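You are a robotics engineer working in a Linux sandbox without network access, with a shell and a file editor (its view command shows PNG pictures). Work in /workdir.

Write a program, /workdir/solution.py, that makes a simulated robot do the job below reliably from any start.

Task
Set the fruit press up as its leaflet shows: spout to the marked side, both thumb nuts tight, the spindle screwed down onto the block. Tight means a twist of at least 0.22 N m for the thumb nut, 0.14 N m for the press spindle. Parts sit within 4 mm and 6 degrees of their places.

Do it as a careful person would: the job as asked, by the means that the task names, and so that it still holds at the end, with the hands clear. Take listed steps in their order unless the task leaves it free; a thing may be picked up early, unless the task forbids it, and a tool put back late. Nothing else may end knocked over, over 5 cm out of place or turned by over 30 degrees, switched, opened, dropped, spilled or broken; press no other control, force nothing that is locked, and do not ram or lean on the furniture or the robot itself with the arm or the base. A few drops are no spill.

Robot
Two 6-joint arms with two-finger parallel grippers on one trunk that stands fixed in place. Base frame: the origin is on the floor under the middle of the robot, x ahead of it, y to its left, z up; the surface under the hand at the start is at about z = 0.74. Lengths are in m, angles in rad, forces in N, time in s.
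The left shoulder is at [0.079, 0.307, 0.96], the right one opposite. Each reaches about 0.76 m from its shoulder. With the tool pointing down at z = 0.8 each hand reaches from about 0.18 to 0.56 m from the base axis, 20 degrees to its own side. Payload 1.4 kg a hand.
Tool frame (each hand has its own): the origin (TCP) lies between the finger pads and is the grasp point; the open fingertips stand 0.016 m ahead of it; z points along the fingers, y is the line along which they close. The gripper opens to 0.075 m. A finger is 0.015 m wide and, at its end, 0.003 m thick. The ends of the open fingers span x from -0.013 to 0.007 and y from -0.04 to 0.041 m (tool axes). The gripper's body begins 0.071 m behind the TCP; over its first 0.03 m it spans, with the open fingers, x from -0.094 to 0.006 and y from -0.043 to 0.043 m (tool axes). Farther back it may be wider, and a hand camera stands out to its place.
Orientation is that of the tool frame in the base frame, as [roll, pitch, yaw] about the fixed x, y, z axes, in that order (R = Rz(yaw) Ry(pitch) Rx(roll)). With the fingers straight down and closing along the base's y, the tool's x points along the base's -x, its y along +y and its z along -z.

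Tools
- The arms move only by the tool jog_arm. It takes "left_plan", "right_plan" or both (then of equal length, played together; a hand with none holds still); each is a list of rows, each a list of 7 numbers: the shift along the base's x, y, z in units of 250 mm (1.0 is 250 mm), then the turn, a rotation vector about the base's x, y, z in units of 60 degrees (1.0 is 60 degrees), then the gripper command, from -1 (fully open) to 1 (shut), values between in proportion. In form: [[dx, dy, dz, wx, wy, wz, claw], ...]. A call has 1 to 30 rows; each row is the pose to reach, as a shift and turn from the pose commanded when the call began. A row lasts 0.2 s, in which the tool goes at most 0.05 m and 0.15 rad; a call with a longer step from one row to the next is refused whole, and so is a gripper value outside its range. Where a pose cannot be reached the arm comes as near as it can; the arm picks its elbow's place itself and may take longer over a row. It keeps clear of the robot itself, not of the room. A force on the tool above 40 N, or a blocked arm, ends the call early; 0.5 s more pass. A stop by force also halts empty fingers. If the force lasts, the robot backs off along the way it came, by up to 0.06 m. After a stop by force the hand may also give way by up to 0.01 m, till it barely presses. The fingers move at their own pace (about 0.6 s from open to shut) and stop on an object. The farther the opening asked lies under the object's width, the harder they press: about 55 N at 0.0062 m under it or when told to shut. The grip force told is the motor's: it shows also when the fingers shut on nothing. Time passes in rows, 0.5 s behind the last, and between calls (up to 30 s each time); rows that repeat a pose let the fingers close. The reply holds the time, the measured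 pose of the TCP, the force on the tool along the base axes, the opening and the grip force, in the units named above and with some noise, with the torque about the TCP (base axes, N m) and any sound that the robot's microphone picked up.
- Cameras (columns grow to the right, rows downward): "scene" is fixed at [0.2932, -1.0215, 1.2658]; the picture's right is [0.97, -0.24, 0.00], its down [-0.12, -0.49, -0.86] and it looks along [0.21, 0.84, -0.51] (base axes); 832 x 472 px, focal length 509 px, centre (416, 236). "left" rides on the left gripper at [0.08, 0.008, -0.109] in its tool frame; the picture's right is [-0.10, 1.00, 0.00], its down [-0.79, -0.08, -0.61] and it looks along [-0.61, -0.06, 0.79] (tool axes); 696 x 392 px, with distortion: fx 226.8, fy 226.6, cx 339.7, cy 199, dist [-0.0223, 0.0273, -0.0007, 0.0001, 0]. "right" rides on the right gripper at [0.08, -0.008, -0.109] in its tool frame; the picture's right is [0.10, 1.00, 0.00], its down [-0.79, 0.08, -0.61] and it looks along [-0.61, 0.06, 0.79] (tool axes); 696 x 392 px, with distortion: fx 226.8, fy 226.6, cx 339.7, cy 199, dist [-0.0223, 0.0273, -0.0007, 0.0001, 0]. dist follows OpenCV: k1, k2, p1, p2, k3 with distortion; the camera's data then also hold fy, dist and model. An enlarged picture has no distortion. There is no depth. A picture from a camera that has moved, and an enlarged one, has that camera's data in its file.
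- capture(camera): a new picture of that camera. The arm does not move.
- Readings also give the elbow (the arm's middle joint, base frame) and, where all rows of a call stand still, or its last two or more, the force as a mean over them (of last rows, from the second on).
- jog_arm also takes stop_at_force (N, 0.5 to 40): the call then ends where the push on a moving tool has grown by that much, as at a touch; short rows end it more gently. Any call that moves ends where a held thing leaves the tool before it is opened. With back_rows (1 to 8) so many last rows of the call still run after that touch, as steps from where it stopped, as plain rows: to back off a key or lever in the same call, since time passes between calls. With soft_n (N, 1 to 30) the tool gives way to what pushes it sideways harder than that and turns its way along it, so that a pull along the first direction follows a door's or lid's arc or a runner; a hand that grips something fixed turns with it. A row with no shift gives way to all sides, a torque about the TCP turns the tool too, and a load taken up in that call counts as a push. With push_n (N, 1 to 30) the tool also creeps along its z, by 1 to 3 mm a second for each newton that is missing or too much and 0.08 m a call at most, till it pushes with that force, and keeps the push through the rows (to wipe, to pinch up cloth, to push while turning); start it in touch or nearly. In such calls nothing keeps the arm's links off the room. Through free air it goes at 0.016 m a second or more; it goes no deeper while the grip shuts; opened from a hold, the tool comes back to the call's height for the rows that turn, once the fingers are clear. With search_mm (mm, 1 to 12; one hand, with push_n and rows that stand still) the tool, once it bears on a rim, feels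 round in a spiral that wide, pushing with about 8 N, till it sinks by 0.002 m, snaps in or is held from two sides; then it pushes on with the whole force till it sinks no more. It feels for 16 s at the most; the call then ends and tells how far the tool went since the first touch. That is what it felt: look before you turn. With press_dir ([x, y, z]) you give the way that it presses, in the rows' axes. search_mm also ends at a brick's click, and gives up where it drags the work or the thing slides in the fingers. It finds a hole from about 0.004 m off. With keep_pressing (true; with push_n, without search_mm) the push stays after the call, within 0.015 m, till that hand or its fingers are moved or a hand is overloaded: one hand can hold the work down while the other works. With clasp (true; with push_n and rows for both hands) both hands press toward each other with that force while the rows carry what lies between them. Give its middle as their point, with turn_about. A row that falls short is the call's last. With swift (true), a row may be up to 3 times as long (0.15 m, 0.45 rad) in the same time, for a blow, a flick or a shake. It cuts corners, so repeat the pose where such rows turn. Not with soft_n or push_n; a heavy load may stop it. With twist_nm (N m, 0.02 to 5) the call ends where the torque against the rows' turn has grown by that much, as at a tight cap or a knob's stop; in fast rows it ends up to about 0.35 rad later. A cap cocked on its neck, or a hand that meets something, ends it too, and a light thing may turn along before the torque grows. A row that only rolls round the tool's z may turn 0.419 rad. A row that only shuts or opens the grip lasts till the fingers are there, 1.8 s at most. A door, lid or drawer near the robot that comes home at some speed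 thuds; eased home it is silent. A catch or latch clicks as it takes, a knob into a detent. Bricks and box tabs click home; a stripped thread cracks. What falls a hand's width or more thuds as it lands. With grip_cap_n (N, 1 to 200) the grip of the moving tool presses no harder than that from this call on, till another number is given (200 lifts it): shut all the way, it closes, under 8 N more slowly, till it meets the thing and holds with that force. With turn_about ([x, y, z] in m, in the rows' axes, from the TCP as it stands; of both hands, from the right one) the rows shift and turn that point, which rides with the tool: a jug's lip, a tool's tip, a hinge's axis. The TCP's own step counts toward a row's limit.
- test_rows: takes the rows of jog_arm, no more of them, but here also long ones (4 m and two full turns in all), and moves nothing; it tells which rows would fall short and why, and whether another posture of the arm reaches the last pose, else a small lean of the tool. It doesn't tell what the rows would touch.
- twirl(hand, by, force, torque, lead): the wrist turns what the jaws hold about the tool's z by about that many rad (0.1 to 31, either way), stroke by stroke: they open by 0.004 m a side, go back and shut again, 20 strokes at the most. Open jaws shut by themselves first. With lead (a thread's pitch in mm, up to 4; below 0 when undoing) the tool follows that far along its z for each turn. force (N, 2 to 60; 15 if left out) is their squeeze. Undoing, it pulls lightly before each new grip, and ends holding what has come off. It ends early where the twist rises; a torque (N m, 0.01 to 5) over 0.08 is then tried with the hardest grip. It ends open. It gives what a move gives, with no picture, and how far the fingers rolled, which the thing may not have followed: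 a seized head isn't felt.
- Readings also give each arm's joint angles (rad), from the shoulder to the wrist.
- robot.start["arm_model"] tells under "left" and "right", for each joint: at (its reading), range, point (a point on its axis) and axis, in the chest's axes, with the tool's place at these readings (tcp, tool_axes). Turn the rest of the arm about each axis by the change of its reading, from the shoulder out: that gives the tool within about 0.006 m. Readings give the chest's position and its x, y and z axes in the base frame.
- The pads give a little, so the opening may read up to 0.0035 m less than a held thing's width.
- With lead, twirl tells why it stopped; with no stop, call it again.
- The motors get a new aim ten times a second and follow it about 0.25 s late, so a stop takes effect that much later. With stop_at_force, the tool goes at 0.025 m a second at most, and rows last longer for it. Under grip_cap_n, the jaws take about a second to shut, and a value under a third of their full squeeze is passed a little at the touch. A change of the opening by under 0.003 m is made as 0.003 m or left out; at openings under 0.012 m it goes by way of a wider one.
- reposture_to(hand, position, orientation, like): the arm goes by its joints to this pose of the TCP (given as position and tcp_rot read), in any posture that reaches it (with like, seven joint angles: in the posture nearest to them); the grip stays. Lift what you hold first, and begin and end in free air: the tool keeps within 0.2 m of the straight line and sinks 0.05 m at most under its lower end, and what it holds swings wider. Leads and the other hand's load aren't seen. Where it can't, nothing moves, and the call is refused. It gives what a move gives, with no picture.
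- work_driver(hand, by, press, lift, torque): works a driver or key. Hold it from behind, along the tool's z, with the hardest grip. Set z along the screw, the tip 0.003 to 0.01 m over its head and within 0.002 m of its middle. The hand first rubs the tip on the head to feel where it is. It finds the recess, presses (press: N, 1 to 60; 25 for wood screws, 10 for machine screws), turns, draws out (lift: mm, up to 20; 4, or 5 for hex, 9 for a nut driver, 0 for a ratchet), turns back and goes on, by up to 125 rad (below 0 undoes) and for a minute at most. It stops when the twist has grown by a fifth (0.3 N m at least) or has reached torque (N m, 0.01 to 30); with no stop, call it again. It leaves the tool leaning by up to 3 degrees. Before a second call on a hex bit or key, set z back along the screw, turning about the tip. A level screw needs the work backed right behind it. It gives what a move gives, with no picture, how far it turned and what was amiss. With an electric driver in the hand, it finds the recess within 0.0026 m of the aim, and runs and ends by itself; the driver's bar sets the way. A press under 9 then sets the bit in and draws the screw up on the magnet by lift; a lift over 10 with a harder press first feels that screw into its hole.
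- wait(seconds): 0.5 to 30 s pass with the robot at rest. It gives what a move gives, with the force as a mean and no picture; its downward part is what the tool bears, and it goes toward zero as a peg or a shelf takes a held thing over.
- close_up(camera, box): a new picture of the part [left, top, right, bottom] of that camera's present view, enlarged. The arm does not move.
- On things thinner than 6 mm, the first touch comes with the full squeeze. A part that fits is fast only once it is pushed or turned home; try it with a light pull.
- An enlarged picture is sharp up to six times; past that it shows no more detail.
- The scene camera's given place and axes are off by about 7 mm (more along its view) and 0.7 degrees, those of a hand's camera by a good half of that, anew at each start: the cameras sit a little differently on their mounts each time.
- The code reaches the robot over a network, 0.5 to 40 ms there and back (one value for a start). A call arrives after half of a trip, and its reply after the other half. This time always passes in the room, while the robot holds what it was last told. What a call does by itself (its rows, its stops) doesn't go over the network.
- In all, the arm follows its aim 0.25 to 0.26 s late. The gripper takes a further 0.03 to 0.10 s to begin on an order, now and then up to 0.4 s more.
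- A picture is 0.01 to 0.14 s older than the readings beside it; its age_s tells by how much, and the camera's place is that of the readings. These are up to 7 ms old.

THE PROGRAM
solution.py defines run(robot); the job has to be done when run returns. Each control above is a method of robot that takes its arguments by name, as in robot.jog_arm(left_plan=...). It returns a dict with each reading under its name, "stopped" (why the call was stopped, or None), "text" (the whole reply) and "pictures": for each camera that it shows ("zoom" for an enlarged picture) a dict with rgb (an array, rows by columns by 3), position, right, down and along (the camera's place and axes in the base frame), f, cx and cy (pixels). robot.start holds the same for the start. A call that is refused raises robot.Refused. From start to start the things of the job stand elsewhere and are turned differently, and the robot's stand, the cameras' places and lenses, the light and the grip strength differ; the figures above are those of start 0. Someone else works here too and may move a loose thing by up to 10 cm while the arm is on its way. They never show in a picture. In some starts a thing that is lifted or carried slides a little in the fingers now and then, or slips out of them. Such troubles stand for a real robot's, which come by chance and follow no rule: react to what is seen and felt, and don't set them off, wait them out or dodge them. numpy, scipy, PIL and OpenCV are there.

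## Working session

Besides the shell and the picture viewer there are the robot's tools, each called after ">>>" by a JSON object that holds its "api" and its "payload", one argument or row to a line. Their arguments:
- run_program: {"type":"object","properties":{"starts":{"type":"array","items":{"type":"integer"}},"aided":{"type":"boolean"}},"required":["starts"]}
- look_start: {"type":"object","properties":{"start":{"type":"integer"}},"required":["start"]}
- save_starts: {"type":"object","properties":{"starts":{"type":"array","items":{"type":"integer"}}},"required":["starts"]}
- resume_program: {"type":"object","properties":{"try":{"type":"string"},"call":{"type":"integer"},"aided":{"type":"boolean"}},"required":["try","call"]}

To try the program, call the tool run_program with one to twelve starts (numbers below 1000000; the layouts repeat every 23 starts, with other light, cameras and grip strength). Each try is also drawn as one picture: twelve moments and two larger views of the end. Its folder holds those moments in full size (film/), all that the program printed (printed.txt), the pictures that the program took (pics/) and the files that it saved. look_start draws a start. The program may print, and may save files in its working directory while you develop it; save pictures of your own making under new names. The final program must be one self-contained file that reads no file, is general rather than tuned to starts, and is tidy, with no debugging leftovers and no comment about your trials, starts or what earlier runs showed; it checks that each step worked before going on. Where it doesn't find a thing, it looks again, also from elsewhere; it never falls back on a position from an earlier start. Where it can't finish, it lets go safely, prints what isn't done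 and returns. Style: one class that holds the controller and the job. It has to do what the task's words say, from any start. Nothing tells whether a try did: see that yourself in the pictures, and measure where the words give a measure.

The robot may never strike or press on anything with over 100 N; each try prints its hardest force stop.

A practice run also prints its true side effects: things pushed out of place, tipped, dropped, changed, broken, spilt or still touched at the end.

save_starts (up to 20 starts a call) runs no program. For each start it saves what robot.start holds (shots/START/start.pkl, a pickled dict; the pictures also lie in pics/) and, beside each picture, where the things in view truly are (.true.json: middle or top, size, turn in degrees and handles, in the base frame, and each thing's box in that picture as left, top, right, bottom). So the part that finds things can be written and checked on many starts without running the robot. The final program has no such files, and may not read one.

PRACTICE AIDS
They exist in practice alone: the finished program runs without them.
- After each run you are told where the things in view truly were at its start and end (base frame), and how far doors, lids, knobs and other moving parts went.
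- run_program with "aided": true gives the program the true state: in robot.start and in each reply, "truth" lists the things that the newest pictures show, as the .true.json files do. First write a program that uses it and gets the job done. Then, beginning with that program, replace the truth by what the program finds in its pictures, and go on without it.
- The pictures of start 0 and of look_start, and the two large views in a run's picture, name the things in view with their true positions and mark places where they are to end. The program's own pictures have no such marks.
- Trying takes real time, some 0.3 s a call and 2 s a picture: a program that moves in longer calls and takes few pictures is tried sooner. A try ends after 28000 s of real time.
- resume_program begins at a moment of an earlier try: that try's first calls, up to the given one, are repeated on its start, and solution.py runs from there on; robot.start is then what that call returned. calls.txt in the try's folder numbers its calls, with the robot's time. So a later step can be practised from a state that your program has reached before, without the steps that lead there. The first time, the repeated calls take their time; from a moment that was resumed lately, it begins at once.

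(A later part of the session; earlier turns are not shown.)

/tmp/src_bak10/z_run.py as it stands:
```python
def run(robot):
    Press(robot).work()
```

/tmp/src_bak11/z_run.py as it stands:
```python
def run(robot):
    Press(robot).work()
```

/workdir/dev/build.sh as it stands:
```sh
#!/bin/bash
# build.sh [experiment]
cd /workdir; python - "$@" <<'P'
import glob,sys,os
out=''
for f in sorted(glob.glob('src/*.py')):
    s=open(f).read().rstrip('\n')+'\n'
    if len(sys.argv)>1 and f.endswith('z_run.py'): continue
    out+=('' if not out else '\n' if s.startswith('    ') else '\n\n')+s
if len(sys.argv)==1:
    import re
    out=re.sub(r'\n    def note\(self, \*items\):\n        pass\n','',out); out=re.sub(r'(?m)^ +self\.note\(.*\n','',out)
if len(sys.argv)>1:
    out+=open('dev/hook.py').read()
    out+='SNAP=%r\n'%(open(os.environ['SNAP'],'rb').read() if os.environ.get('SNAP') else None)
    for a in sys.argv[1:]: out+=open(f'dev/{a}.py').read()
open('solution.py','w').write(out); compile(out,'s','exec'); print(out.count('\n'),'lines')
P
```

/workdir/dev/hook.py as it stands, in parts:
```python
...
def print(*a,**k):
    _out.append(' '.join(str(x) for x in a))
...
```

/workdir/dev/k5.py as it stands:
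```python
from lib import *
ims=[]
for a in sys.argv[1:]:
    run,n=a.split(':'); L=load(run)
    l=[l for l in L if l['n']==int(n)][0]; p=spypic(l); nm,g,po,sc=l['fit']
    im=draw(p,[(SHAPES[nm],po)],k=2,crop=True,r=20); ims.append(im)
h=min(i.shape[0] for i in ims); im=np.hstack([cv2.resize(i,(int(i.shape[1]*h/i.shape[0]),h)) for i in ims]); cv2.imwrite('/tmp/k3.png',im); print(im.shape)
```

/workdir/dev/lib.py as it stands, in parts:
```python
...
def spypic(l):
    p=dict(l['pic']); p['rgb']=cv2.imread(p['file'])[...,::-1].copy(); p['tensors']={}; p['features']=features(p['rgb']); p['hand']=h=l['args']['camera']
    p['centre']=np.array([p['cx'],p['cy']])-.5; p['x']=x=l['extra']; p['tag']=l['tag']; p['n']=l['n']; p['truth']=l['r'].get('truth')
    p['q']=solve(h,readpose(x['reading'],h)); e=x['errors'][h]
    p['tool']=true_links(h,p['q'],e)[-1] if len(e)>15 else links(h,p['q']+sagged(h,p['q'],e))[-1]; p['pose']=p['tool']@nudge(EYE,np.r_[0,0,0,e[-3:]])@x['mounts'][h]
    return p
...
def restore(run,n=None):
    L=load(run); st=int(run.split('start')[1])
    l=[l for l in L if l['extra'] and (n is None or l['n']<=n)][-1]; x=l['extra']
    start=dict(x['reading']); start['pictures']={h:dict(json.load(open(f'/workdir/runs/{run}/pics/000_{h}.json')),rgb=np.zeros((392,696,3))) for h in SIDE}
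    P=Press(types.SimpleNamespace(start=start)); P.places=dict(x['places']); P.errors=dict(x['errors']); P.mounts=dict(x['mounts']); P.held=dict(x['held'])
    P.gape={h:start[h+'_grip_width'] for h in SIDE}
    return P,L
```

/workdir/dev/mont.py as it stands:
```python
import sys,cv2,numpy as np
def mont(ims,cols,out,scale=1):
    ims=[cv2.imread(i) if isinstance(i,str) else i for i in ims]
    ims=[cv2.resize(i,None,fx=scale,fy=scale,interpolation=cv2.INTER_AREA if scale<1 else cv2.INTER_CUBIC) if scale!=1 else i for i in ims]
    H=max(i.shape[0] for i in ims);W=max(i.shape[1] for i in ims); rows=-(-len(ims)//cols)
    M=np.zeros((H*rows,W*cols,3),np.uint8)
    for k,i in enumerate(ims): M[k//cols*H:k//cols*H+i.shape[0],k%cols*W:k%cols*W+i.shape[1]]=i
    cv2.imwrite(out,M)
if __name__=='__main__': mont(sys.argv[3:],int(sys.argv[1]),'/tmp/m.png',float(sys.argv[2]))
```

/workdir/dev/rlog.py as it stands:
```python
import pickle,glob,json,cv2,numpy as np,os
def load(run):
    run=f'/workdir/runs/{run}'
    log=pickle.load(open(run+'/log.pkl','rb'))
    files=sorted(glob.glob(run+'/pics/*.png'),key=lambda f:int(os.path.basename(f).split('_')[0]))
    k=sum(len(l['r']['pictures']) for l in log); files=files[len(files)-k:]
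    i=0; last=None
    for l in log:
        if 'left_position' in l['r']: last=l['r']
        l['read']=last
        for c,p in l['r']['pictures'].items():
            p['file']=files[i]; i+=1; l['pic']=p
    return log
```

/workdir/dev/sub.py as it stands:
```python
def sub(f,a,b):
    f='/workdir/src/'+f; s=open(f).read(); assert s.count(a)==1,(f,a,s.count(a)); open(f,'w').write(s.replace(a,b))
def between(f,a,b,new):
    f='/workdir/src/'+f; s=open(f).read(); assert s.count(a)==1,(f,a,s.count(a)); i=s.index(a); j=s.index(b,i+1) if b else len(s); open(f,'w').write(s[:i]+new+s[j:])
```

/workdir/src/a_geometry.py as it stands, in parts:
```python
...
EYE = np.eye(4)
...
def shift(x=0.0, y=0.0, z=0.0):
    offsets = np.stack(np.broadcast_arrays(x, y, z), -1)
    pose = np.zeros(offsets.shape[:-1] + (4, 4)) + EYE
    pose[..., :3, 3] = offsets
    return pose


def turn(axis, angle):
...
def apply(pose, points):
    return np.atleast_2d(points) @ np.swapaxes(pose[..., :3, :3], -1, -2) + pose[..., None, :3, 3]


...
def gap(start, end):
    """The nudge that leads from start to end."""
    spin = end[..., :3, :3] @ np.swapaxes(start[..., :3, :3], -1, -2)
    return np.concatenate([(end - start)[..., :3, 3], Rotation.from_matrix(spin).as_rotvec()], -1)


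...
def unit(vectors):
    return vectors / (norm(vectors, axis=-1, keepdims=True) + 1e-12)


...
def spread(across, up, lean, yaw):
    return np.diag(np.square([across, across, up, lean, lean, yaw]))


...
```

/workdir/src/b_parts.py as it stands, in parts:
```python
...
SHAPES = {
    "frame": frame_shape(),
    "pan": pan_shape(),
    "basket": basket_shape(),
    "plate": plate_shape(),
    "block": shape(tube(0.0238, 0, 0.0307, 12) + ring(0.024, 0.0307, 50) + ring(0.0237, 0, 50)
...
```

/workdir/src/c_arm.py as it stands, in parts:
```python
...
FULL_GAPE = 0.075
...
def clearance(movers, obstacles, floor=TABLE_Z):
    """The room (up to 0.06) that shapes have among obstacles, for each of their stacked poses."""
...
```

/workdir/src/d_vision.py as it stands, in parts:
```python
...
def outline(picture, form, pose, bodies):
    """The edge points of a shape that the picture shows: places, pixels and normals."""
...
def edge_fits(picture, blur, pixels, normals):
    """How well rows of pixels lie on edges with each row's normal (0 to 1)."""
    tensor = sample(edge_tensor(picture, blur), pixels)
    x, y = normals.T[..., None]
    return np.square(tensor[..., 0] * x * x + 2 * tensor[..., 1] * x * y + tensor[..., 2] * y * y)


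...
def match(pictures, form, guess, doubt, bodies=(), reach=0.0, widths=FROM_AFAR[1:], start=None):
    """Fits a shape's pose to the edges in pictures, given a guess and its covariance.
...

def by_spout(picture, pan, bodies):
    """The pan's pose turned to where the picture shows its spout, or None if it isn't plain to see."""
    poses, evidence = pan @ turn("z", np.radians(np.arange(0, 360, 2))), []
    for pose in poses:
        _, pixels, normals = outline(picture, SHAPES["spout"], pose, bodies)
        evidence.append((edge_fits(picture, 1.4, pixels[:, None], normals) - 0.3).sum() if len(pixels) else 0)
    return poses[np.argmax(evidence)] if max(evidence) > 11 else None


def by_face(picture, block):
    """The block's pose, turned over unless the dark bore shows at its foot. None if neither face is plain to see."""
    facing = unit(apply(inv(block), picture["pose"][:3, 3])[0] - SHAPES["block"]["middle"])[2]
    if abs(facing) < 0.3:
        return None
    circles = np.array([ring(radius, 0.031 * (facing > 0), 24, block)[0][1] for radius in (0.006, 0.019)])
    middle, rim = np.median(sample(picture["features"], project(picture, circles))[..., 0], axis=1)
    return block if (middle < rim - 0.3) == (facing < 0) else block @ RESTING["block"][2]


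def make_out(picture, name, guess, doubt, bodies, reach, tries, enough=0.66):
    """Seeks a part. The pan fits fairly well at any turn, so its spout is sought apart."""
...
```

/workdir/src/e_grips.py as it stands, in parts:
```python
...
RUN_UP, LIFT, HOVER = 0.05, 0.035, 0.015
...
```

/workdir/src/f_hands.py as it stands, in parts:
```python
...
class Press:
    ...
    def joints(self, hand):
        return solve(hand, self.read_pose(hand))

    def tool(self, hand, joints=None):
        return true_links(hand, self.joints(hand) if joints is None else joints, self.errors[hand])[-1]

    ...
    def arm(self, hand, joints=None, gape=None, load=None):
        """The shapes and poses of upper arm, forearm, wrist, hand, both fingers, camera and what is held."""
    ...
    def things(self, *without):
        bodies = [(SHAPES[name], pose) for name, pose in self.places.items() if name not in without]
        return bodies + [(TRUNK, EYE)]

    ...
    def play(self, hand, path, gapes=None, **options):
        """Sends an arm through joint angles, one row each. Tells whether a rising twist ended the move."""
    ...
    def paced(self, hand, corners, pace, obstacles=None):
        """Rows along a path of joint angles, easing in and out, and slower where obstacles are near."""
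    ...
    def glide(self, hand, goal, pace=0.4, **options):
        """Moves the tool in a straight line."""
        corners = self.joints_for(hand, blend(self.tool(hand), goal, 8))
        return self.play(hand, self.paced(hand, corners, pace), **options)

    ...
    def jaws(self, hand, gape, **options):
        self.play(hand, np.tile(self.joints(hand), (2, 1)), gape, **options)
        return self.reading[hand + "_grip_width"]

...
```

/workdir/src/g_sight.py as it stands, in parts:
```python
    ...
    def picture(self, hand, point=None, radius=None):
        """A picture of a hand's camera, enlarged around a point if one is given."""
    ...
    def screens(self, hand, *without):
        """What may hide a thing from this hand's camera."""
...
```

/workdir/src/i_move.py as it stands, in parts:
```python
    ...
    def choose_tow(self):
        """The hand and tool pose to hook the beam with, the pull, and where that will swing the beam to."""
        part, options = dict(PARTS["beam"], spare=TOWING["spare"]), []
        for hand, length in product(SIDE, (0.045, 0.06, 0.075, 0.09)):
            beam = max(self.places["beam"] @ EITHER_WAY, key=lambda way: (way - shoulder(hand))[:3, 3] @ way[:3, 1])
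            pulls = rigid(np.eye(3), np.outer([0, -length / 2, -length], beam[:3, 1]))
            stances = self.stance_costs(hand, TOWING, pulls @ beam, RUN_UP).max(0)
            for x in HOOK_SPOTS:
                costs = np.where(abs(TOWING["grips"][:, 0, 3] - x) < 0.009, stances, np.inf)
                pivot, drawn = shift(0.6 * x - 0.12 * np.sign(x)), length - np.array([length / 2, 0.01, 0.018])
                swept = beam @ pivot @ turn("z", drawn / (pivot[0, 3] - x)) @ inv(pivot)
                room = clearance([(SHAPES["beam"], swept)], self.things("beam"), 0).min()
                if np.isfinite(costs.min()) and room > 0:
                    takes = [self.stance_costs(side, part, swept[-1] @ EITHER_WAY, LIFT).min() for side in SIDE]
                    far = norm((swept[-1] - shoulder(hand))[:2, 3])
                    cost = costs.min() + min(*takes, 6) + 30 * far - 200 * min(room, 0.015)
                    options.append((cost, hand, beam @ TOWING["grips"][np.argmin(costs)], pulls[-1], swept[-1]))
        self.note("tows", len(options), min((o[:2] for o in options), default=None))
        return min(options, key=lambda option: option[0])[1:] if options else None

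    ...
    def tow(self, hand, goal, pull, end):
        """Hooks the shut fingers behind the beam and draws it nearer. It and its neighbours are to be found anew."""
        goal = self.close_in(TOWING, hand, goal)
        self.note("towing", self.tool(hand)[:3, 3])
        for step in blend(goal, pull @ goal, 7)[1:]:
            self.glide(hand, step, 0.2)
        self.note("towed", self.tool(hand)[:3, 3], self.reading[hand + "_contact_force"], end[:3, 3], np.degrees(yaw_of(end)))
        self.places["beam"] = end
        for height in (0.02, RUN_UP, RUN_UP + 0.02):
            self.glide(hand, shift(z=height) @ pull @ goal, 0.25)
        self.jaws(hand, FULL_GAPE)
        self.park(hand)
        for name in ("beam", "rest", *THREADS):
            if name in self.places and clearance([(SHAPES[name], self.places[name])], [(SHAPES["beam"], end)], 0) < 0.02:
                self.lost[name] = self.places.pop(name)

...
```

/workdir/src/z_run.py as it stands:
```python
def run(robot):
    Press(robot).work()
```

```bash
cd /workdir/dev; python k5.py 039_start92:114 039_start92:116 039_start92:124; grep -h -B3 "Trying again: the \(pan\|plate\|basket\|spindle\|block\) is not where it was" ../runs/03[789]_start*/dev.txt | grep "look" | awk '{ if ($6+0>0.5) print }' | cut -c1-150 | awk -F'[][,]' '{ if ($9+0>12 || $9+0<-12) print }'
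```

```text
(265, 1834, 3)
[116 171s] look left pan 0.66 [-0.2, -1.3, -0.8, -0.7, 0.2, -89.5] vs true [2.1, -0.6, -2.6, -0.4, 0.4, -89.5]
[124 181s] look left pan 0.67 [0.6, -2.2, 0.1, -0.9, 0.0, -99.7] vs true [2.0, -3.1, -2.7, -0.5, 0.3, -100.1]
```

View /tmp/k3.png

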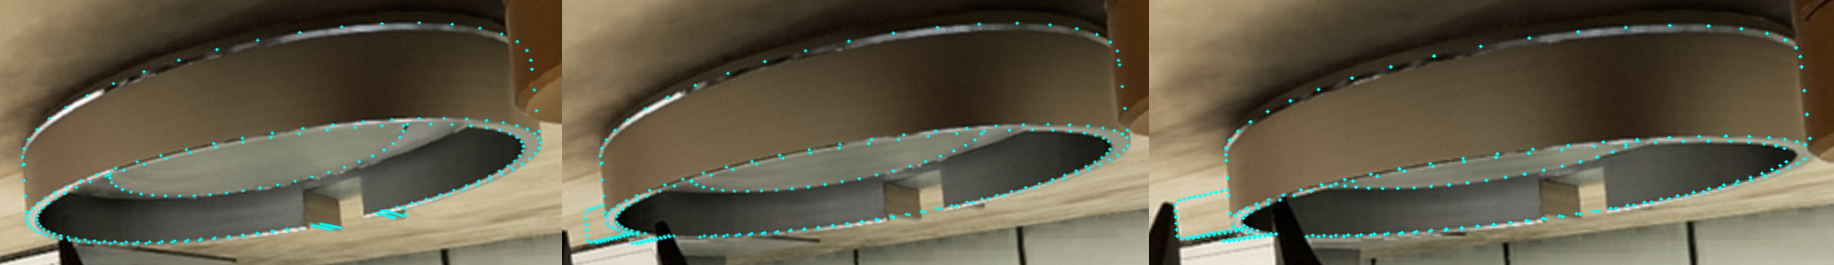

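```bash
cd /workdir/dev; python - <<'P'
from sub import *
sub('d_vision.py','''    poses, evidence = pan @ turn("z", np.radians(np.arange(0, 360, 2))), []
''','''    if unit(apply(inv(pan), picture["pose"][:3, 3])[0])[2] < 0.33:
        return None
    poses, evidence = pan @ turn("z", np.radians(np.arange(0, 360, 2))), []
''')
sub('i_move.py','''        for height in (0.02, RUN_UP, RUN_UP + 0.02):
            self.glide(hand, shift(z=height) @ pull @ goal, 0.25)
        self.jaws(hand, FULL_GAPE)
''','''        self.play(hand, self.paced(hand, self.joints(hand) - np.outer([0, 0.2], np.eye(6)[1]), 0.3))
        self.jaws(hand, FULL_GAPE)
''')
sub('i_move.py','''length - np.array([length / 2, 0.01, 0.018])''','''length - np.array([length / 2, 0.005, 0.015])''')
from lib import *
L=load('039_start92')
for n in (114,116,124,132,62):
    l=[l for l in L if l['n']==n][0]
    if l.get('fit'): print(n,unit(apply(inv(l['fit'][2]),spypic(l)['pose'][:3,3])[0])[2])
for run,n in(('039_start92',494),('039_start116',432),('039_start63',478),('039_start128',424)):
    P,L=restore(run,n); P.reading=[l for l in L if l['n']==n][0]['r']; q=P.joints('right')-np.outer([0,.1,.2],np.eye(6)[1]); print(run,P.tool('right',q)[:,:3,3].round(3).tolist(), clearance(P.arm('right',q,0.0),P.things('beam'),0),clearance(P.arm('right',q,0.075),P.things('beam'),0))
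P
grep -n "look left pan\|look right pan\|gauge .* pan" ../runs/039_start94/dev.txt ../runs/039_start95/dev.txt | cut -c1-170 | head -30; grep -B4 "Trying again: the pan has" ../runs/039_start94/dev.txt ../runs/039_start95/dev.txt | cut -c1-190
```

```text
114 0.290943336103682
116 0.26262305344520226
124 0.23234955490787204
132 0.26737702429519766
62 0.8565032773714051
039_start92 [[0.586, -0.324, 0.767], [0.603, -0.324, 0.818], [0.614, -0.324, 0.87]] [0.0171 0.0254 0.0233] [0.0171 0.0254 0.0233]
039_start116 [[0.653, -0.175, 0.768], [0.669, -0.172, 0.827], [0.679, -0.17, 0.888]] [0.0182 0.0351 0.06  ] [0.0182 0.0351 0.0554]
039_start63 [[0.623, -0.296, 0.768], [0.639, -0.295, 0.824], [0.649, -0.295, 0.88]] [0.06 0.06 0.06] [0.06 0.06 0.06]
039_start128 [[0.574, -0.495, 0.768], [0.589, -0.502, 0.822], [0.599, -0.506, 0.878]] [0.0298 0.0404 0.06  ] [0.0298 0.0404 0.06  ]
../runs/039_start94/dev.txt:50:[85 107s] look left pan 0.77 [-0.7, -1.4, -0.5, -0.1, 0.1, -0.1] vs true [-0.4, -2.0, -1.1, 0.1, 0.0, 0.4]
../runs/039_start94/dev.txt:69:[117 145s] look left pan 0.73 [-0.1, -0.1, 0.2, 0.0, 0.1, 0.1] vs true [-0.4, -2.1, -0.9, 0.1, 0.1, 0.4]
../runs/039_start94/dev.txt:70:[119 147s] look left pan 0.74 [0.5, 2.5, -0.2, 0.1, 0.0, 0.1] vs true [0.1, 0.4, -1.1, 0.3, 0.1, 0.5]
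../runs/039_start94/dev.txt:83:[140 179s] look left pan 0.74 [-0.0, 0.8, -0.3, -0.0, 0.1, -0.0] vs true [-0.3, -1.5, -0.3, -0.0, 0.1, -0.3]
../runs/039_start94/dev.txt:85:[142 184s] look left pan 0.74 [-0.8, -0.0, -0.3, 0.2, -0.2, -0.0] vs true [-1.0, -1.6, -0.6, 0.2, -0.1, -0.3]
../runs/039_start94/dev.txt:86:[144 186s] look left pan 0.72 [0.4, 2.6, -0.8, 0.1, 0.2, 0.3] vs true [-0.6, 1.0, -1.4, 0.2, 0.1, -0.0]
../runs/039_start94/dev.txt:102:[166 213s] gauge left pan 0.75 [-0.7, -2.0, 0.8, -0.1, -0.0, -0.3] vs true [0.3, -0.5, -0.1, -0.0, 0.4, -0.6]
../runs/039_start94/dev.txt:104:[169 216s] gauge right pan 0.83 [-1.5, -2.4, 1.3, -0.1, 0.4, 0.7] vs true [-0.5, -0.9, 1.5, -0.1, 0.8, 0.5]
../runs/039_start94/dev.txt:112:[176 222s] gauge left pan 0.76 [1.3, 1.2, -0.9, 0.0, 0.2, -0.1] vs true [0.2, -0.2, 0.3, -0.1, -0.0, -0.1]
../runs/039_start94/dev.txt:114:[178 222s] gauge right pan 0.82 [0.1, -0.0, 1.2, -0.1, 0.5, 1.0] vs true [-1.0, -1.4, 2.5, -0.2, 0.3, 1.1]
../runs/039_start94/dev.txt:116:[181 226s] gauge right pan 0.83 [1.6, 0.7, 0.0, -0.2, -0.3, 0.1] vs true [0.5, 0.3, 1.3, -0.3, -0.4, 0.2]
../runs/039_start94/dev.txt:122:[186 229s] gauge left pan 0.74 [0.1, 0.1, -0.1, 0.1, 0.1, -0.3] vs true [-0.0, 0.6, -0.2, 0.3, 0.1, -0.3]
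../runs/039_start94/dev.txt:124:[188 229s] gauge right pan 0.83 [0.0, -0.5, 1.5, 0.1, 0.0, -86.7] vs true [-0.1, -0.0, 1.4, 0.2, -0.1, -86.7]
../runs/039_start94/dev.txt:126:[191 233s] gauge right pan 0.9 [-0.8, 0.3, 0.4, -0.1, 0.8, 0.4] vs true [-0.9, 0.8, 0.3, 0.1, 0.8, 0.4]
../runs/039_start94/dev.txt:136:[209 264s] look left pan 0.74 [-1.3, 0.6, -1.0, 0.0, 0.0, 23.2] vs true [-0.3, 0.4, -1.0, 0.0, 0.1, -0.2]
../runs/039_start94/dev.txt:138:[212 270s] look left pan 0.74 [-0.1, -0.7, 0.2, 0.0, -0.0, -0.1] vs true [-0.4, -0.3, -0.8, 0.0, 0.0, -0.3]
../runs/039_start94/dev.txt:139:[214 272s] look left pan 0.73 [0.1, -1.3, -0.6, 0.0, 0.2, -0.1] vs true [-0.3, -1.5, -1.4, 0.1, 0.3, -0.4]
../runs/039_start94/dev.txt:151:[232 296s] gauge left pan 0.74 [-0.4, -1.8, 0.6, -0.0, 0.0, -0.2] vs true [-0.4, -0.2, -0.4, -0.2, 0.4, -0.6]
../runs/039_start94/dev.txt:153:[235 300s] gauge right pan 0.81 [-0.9, -2.0, 2.0, -0.1, 0.4, 0.8] vs true [-0.9, -0.4, 1.0, -0.3, 0.8, 0.5]
../runs/039_start94/dev.txt:162:[243 306s] gauge left pan 0.74 [1.2, 0.9, -0.9, 0.1, 0.1, -0.2] vs true [0.8, -0.2, -0.9, 0.1, -0.1, -0.4]
../runs/039_start94/dev.txt:164:[245 306s] gauge right pan 0.83 [-0.5, 0.1, 1.3, 0.1, 0.6, 1.0] vs true [-0.9, -1.0, 1.3, 0.1, 0.4, 0.8]
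../runs/039_start94/dev.txt:166:[248 311s] gauge right pan 0.81 [0.7, 0.3, 0.6, 0.2, 0.1, 0.2] vs true [0.3, -0.9, 0.6, 0.3, 0.0, 0.0]
../runs/039_start94/dev.txt:173:[254 316s] gauge left pan 0.76 [1.3, 0.3, -0.7, 0.2, 0.1, -0.4] vs true [0.6, -0.6, -0.5, 0.1, -0.1, -0.5]
../runs/039_start94/dev.txt:175:[256 316s] gauge right pan 0.84 [0.7, 0.2, 1.0, 0.1, 0.1, 0.3] vs true [0.0, -0.7, 1.2, 0.0, -0.1, 0.3]
../runs/039_start94/dev.txt:177:[259 320s] gauge right pan 0.84 [0.1, 0.4, 1.2, 0.0, 0.1, 0.7] vs true [-0.6, -0.5, 1.4, -0.0, -0.1, 0.6]
../runs/039_start94/dev.txt:185:[268 328s] gauge left pan 0.79 [0.3, -0.7, 0.3, -0.1, -0.3, -0.5] vs true [-0.1, 0.2, -0.5, 0.1, 0.2, -0.5]
../runs/039_start94/dev.txt:187:[270 328s] gauge right pan 0.81 [-0.3, -1.1, 1.1, -0.1, -0.1, 0.3] vs true [-0.7, -0.3, 0.3, 0.1, 0.3, 0.3]
../runs/039_start94/dev.txt:189:[273 332s] gauge right pan 0.83 [0.1, -2.2, 1.1, 0.1, -0.4, 0.0] vs true [-0.3, -1.3, 0.3, 0.3, 0.1, 0.0]
../runs/039_start95/dev.txt:59:[92 104s] look left pan 0.75 [1.9, 1.4, -0.1, -0.0, 0.1, -0.2] vs true [1.3, -0.5, -0.4, -0.0, 0.1, 0.5]
../runs/039_start95/dev.txt:78:[126 149s] look left pan 0.73 [-0.8, 1.1, 0.9, -0.0, 0.1, 0.3] vs true [0.5, 0.6, 0.5, -0.0, 0.2, 0.8]
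../runs/039_start94/dev.txt-[187 229s] bearing right frame 0.74 [-1.2, 1.2, -0.6, 0.1, 0.2, 0.2] 
../runs/039_start94/dev.txt-[188 229s] gauge right pan 0.83 [0.0, -0.5, 1.5, 0.1, 0.0, -86.7] vs true [-0.1, -0.0, 1.4, 0.2, -0.1, -86.7]
../runs/039_start94/dev.txt-[190 233s] bearing right frame 0.71 [-1.6, -0.2, -1.6, -0.2, 0.0, 0.1] 
../runs/039_start94/dev.txt-[191 233s] gauge right pan 0.9 [-0.8, 0.3, 0.4, -0.1, 0.8, 0.4] vs true [-0.9, 0.8, 0.3, 0.1, 0.8, 0.4]
../runs/039_start94/dev.txt:Trying again: the pan has shifted in the fingers
--
../runs/039_start95/dev.txt-[187 225s] bearing right frame 0.72 [-1.6, -0.4, 0.8, 0.0, -0.1, 0.1] 
../runs/039_start95/dev.txt-[188 225s] gauge right pan 0.84 [-0.6, -0.8, 0.6, 0.0, 0.2, 0.2] vs true [0.1, 1.2, 0.1, -0.0, 0.4, 0.5]
../runs/039_start95/dev.txt-[190 229s] bearing right frame 0.76 [0.6, 0.2, -0.5, 0.1, 0.0, 0.1] 
../runs/039_start95/dev.txt-[191 229s] gauge right pan 0.81 [-0.9, -3.3, 2.7, -0.4, -0.5, -87.3] vs true [-0.3, -1.3, 2.2, -0.3, -0.3, -87.0]
../runs/039_start95/dev.txt:Trying again: the pan has shifted in the fingers
```

```bash
cd /workdir/dev; cat > t25.py <<'P'
from lib import *
import re
for f in sys.argv[1:]:
    run=f.split('/')[2]; L=None
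    for line in open(f):
        m=re.match(r'\[(\d+) .*\] (look|gauge) \w+ pan ([\d.]+) \[(.*?)\] (?:vs true \[(.*?)\])?',line)
        if not m or float(m[3])<.45: continue
        d=float(m[4].split(',')[-1]); e=float(m[5].split(',')[-1]) if m[5] else np.nan
        if abs(d)<8 and not abs(e)>8: continue
        n=int(m[1])
        try: P,L=restore(run,n)
        except FileNotFoundError: break
        l=[l for l in L if l['n']==n][0]; p=spypic(l); g,po=l['fit'][1:3]
        if m[2]=='gauge':
            b=[l for l in L if l['n']==n-1][0]['fit']; p['pose']=(b[1]@inv(b[2]) if b[3]>.45 else EYE)@p['pose']
        bodies=P.screens(p['hand'],'pan'); o=''
        for pose in (po@turn('z',-np.radians(d)),po):
            best=(-99,0)
            for k in range(-4,5,2):
                _,px,nr=outline(p,SHAPES['spout'],pose@turn('z',np.radians(k)),bodies)
                best=max(best,((edge_fits(p,1.4,px[:,None],nr)-.3).sum() if len(px) else 0,len(px)))
            o+=f' ev {best[0]:.1f}/{best[1]}'
        print(run,n,m[2],m[3],'turned',d,'err',e,o,'elev',unit(apply(inv(po),p['pose'][:3,3])[0])[2].round(2),flush=True)
P
OMP_NUM_THREADS=1 python t25.py ../runs/03[3-9]_start*/dev.txt; python k5.py 039_start94:188 039_start95:191
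```

```text
037_start104 161 gauge 0.66 turned 14.3 err 14.0  ev 17.0/27 ev 18.7/55 elev 0.7
039_start116 67 look 0.62 turned 2.3 err 133.3  ev -10.2/62 ev -10.5/62 elev 0.73
039_start116 69 look 0.73 turned -133.5 err -0.2  ev -14.7/67 ev 32.6/67 elev 0.82
039_start92 116 look 0.66 turned -89.5 err -89.5  ev 13.4/34 ev 17.1/50 elev 0.26
039_start92 120 look 0.71 turned 88.9 err -0.6  ev -10.2/58 ev 27.4/60 elev 0.62
039_start92 124 look 0.67 turned -99.7 err -100.1  ev 12.5/28 ev 20.3/48 elev 0.23
039_start92 128 look 0.72 turned 99.4 err -0.6  ev -8.8/62 ev 19.7/53 elev 0.52
039_start94 188 gauge 0.83 turned -86.7 err -86.7  ev 8.8/19 ev 3.0/12 elev 0.68
039_start94 209 look 0.74 turned 23.2 err -0.2  ev -12.1/72 ev 29.1/72 elev 0.46
039_start95 191 gauge 0.81 turned -87.3 err -87.0  ev 9.8/24 ev 7.4/23 elev 0.67
039_start95 208 look 0.76 turned 23.7 err 0.7  ev -11.1/59 ev 33.1/72 elev 0.46
(414, 1020, 3)
```

View /tmp/k3.png

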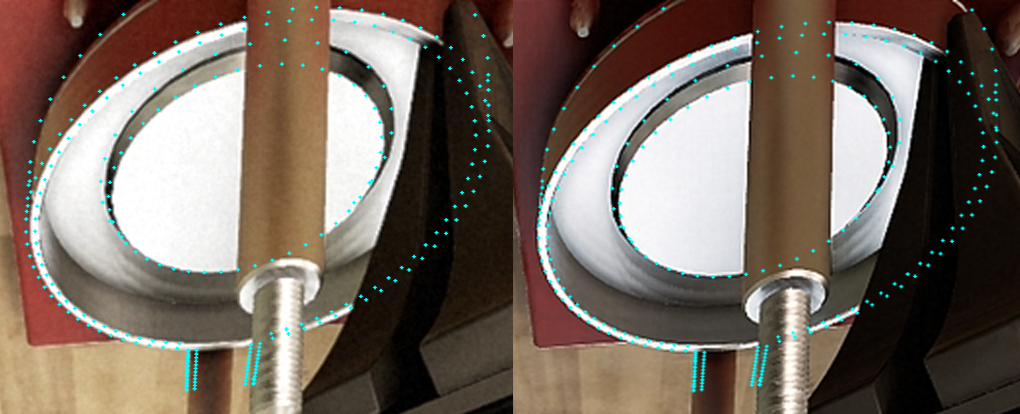

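```bash
cd /workdir/dev; python - <<'P'
from sub import *
between('d_vision.py','def by_spout(','def by_face(','''def by_spout(picture, pan, bodies):
    """The pan's pose turned to where its spout shows, near the expected turn if at all there. None if it's unclear."""
    angles = np.radians(np.arange(-180, 180, 2))
    poses, evidence, near = pan @ turn("z", angles), np.zeros(len(angles)), abs(angles) < 0.15
    for index, pose in enumerate(poses):
        _, pixels, normals = outline(picture, SHAPES["spout"], pose, bodies)
        evidence[index] = (edge_fits(picture, 1.4, pixels[:, None], normals) - 0.3).sum() if len(pixels) else 0
    if evidence[near].max() > 5:
        evidence[~near] = 0
    return poses[np.argmax(evidence)] if evidence.max() > 11 else None


''')
P
cat > t26.py <<'P'
from lib import *
for run,n in (('037_start104',161),('039_start116',69),('039_start92',116),('039_start92',120),('039_start92',124),('039_start92',128),('039_start94',188),('039_start94',209),('039_start95',191),('039_start95',208)):
    P,L=restore(run,n); l=[l for l in L if l['n']==n][0]; p=spypic(l); g,po=l['fit'][1:3]
    if l['tag']=='gauge':
        b=[l for l in L if l['n']==n-1][0]['fit']; p['pose']=(b[1]@inv(b[2]) if b[3]>.45 else EYE)@p['pose']
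    q=make_out(p,'pan',g,spread(.006,.004,.03,.06),P.screens(p['hand'],'pan'),.01,4)
    print(run,n,np.degrees(gap(g,po)[5]).round(1),np.degrees(gap(g,q[0])[5]).round(1),round(q[2],2))
P
python t26.py; grep -h -B3 "Trying again" ../runs/039_start{116,81,63,128,99,95}/dev.txt | cut -c1-170
```

```text
037_start104 161 14.3 -0.1 0.78
039_start116 69 -133.5 -133.4 0.73
039_start92 116 -89.5 -0.3 0.7
039_start92 120 88.9 88.9 0.71
039_start92 124 -99.7 0.4 0.71
039_start92 128 99.4 99.4 0.72
039_start94 188 -86.7 0.1 0.83
039_start94 209 23.2 23.2 0.74
039_start95 191 -87.3 -0.0 0.87
039_start95 208 23.7 23.7 0.76
INSTALL plate
[253 286s] plan plate left cost 1.57 final tilt 45 heading 50 at [-0.     -0.      0.0235]
[256 294s] look left plate 0.08 [-0.5, -14.0, -2.7, -0.0, 0.1, -0.0] vs true [-16.4, 43.5, -0.9, -0.1, -0.0, 49.9]
Trying again: the plate is not where it was
--
INSTALL basket
[173 199s] plan basket right cost 1.01 final tilt 30 heading -80 at [-0.0412  0.0238  0.076 ]
[176 207s] look right basket 0.19 [13.1, -18.9, 1.1, 0.0, 0.0, -0.0] vs true [-7.1, 39.5, 1.1, -0.0, -0.2, -127.3]
Trying again: the basket is not where it was
--
[922 1317s] look right spindle 0.48 [-6.0, 3.2, 0.2, -1.4, 2.7, 3.9] vs true [-2.1, -2.9, -0.8, -1.4, 2.8, 6.9]
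[922 1317s] plan spindle right cost 2.86 final tilt 5 heading -219 at [-0.     0.     0.047]
[925 1328s] look right spindle 0.32 [4.7, 4.3, 0.6, -3.0, 2.6, -3.6] vs true [2.6, 1.4, -0.2, -4.1, 5.6, 3.4]
Trying again: the spindle is not where it was
--
INSTALL pan
[108 129s] plan pan left cost 2.32 final tilt 40 heading -25 at [ 0.0456 -0.0456  0.0145]
[111 135s] look left pan 0.25 [17.0, -19.7, 5.0, -0.0, 0.1, 8.3] vs true [80.3, -3.2, 5.0, 0.0, 0.1, 6.0]
Trying again: the pan is not where it was
--
[451 502s] lead right True 0.0095
[453 503s] hold right beam 0.47 [2.7, 0.6, 1.0, 0.6, -0.0, 1.9] 
[454 503s] hold right beam 0.71 [-1.4, 6.2, 19.4, -5.8, 0.3, -3.2] 
Trying again: the beam has shifted in the fingers
--
[108 134s] lead left False 0.0012
[110 136s] took left pan 0.0026
  [111] stopped: stopped in row 7 (left hand): the held thing left the tool; the commanded pose is now the measured one
Trying again: stopped in row 7 (left hand): the held thing left the tool; the commanded pose is now the measured one
--
[188 225s] gauge right pan 0.84 [-0.6, -0.8, 0.6, 0.0, 0.2, 0.2] vs true [0.1, 1.2, 0.1, -0.0, 0.4, 0.5]
[190 229s] bearing right frame 0.76 [0.6, 0.2, -0.5, 0.1, 0.0, 0.1] 
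[191 229s] gauge right pan 0.81 [-0.9, -3.3, 2.7, -0.4, -0.5, -87.3] vs true [-0.3, -1.3, 2.2, -0.3, -0.3, -87.0]
Trying again: the pan has shifted in the fingers
--
INSTALL block
[448 506s] plan block left cost 2.09 final tilt 50 heading -8 at [-0.   -0.    0.02]
[451 513s] look left block 0.15 [17.0, 20.5, 7.3, -0.0, -0.0, -0.0] vs true [12.9, -45.5, 6.8, 0.3, -0.3, -105.4]
Trying again: the block is not where it was
--
[1047 1451s] lead right False 0.0032
[1049 1452s] took right spindle 0.0104
[1050 1454s] lead right True 0.0042
Trying again: the spindle is not in the fingers
  [1052] stopped: stopped in row 1 (right hand): the held thing left the tool; the commanded pose is now the measured one
Trying again: stopped in row 1 (right hand): the held thing left the tool; the commanded pose is now the measured one
```

```bash
cd /workdir/dev; for f in ../runs/03[789]_start*/dev.txt; do echo -n "$(echo $f | cut -d/ -f3 | sed 's/_start/:/') "; awk '/INSTALL spindle/{on=1} on&&/look .* spindle|hold .* spindle/{printf "%s%s ", substr($3,1,1), $6} on&&/gauge/{exit}' $f; echo -n " scan:"; grep "scan .* spindle" $f | awk '$6>0.45{printf " %s",$6}' | cut -c1-40; echo; done | grep -v '^$'; python k5.py 039_start81:922 039_start81:925
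```

```text
037:104 l0.68 l0.63 h0.57 h0.55 l0.56 l0.63 l0.6 h0.55 h0.65  scan: 0.78
037:58 l0.68 l0.62 h0.58 h0.55 l0.58 l0.64 l0.65 h0.73 h0.71  scan: 0.68 0.79
037:63  scan: 0.64 0.64
037:69 l0.53 l0.6 h0.43 h0.51 h0.68  scan: 0.55 0.59 0.47 0.76
037:70 l0.63 l0.6 h0.69 h0.71  scan: 0.71
037:74 l0.66 l0.65 h0.67 h0.71 l0.65 l0.53 l0.53 h0.56 h0.66  scan: 0.7
037:80 l0.65 l0.68 h0.6 h0.76  scan: 0.7
037:81 l0.7 l0.63 h0.46 h0.59 l0.41 l0.58 l0.61 l0.63 h0.62 h0.67  scan: 0.59 0.76
037:84 l0.68 l0.65 h0.62 h0.63 l0.65 l0.61 l0.63 h0.68 h0.64  scan: 0.74
037:86 l0.55 l0.53 h0.56 h0.7  scan: 0.57 0.67 0.66
037:93 l0.63 l0.66 h0.67 h0.7 l0.61 l0.63 l0.58 h0.54 h0.61  scan: 0.58 0.57 0.6 0.58 0.69 0.64
037:96 l0.56 l0.56 h0.66 h0.75  scan: 0.64
038:102 l0.71 l0.75 h0.62 h0.15 h0.22 l0.68 l0.5 l0.52 h0.54 h0.73  scan: 0.51 0.64 0.73 0.66 0.49 0.55 0.47 0.53
038:105 l0.55 l0.64 h0.6 h0.71  scan: 0.58 0.67
038:116 l0.62 l0.57 h0.55 h0.66  scan: 0.73
038:119 l0.58 l0.52 h0.6 h0.63  scan: 0.79
038:57 l0.66 l0.68 h0.64 h0.68 l0.64 l0.57 l0.57 h0.61 h0.78  scan: 0.7
038:60 l0.58 l0.6 h0.58 h0.62 l0.62 l0.65 l0.68 h0.64 h0.76  scan: 0.53 0.46 0.74
038:63 l0.52 l0.5 h0.54 h0.62  scan: 0.66 0.69
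038:87 l0.56 l0.58 h0.52 h0.57 l0.55 l0.56 l0.55 h0.56 h0.6  scan: 0.61 0.72
038:88 l0.49 l0.57 h0.63 h0.72  scan: 0.72
038:92  scan: 0.7
038:95 l0.52 l0.6 h0.57 h0.54 l0.48 l0.66 l0.69 h0.73 h0.73  scan: 0.55 0.53 0.64
038:98 l0.65 l0.72 h0.58 h0.67 l0.6 l0.66 l0.69 h0.74 h0.75  scan: 0.67
039:102 l0.66 l0.66 h0.62 h0.59 l0.57 l0.57 l0.59 h0.75 h0.78  scan: 0.7
039:107 l0.59 l0.57 h0.5 h0.62 l0.55 l0.54 l0.52 h0.59 h0.58  scan: 0.48 0.7
039:116 l0.61 l0.57 h0.55 h0.68  scan: 0.73
039:119 l0.56 l0.52 h0.63 h0.72  scan: 0.7
039:128 l0.49 l0.57 h0.52 h0.53 l0.49 l0.64 l0.7 h0.72 h0.78  scan: 0.77
039:63 l0.57 l0.63 h0.66 h0.66 l0.63 l0.68 l0.67 h0.62 h0.6  scan: 0.63 0.66 0.78
039:81 l0.7 l0.63 h0.46 h0.54 l0.48 l0.32 l0.54 l0.62 l0.64 h0.66 h0.7  scan: 0.57 0.77
039:92 l0.58 l0.6 h0.52 h0.68  scan: 0.69
039:94 l0.61 l0.64 h0.65 h0.67  scan: 0.61 0.74
039:95 l0.53 l0.59 h0.56 h0.64 l0.57 l0.52 l0.55 l0.64 l0.62 l0.61 h0.63 h0.72  scan: 0.47 0.56 0.64 0.47 0.7
039:97 l0.67 l0.68 h0.67 h0.55 l0.68 l0.53 l0.5 h0.58 h0.68  scan: 0.7
039:99 l0.63 l0.64 h0.72 h0.73 l0.62 l0.68 l0.68 h0.77 h0.82  scan: 0.55 0.77
(202, 739, 3)
```

View /tmp/k3.png

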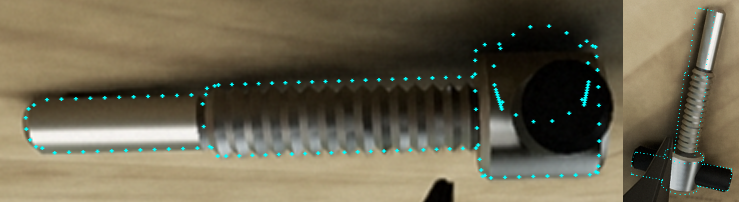

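```bash
cd /workdir; rm -rf /tmp/src_bak12; cp -r src /tmp/src_bak12; dev/build.sh devp e10
```

```text
2038 lines
```

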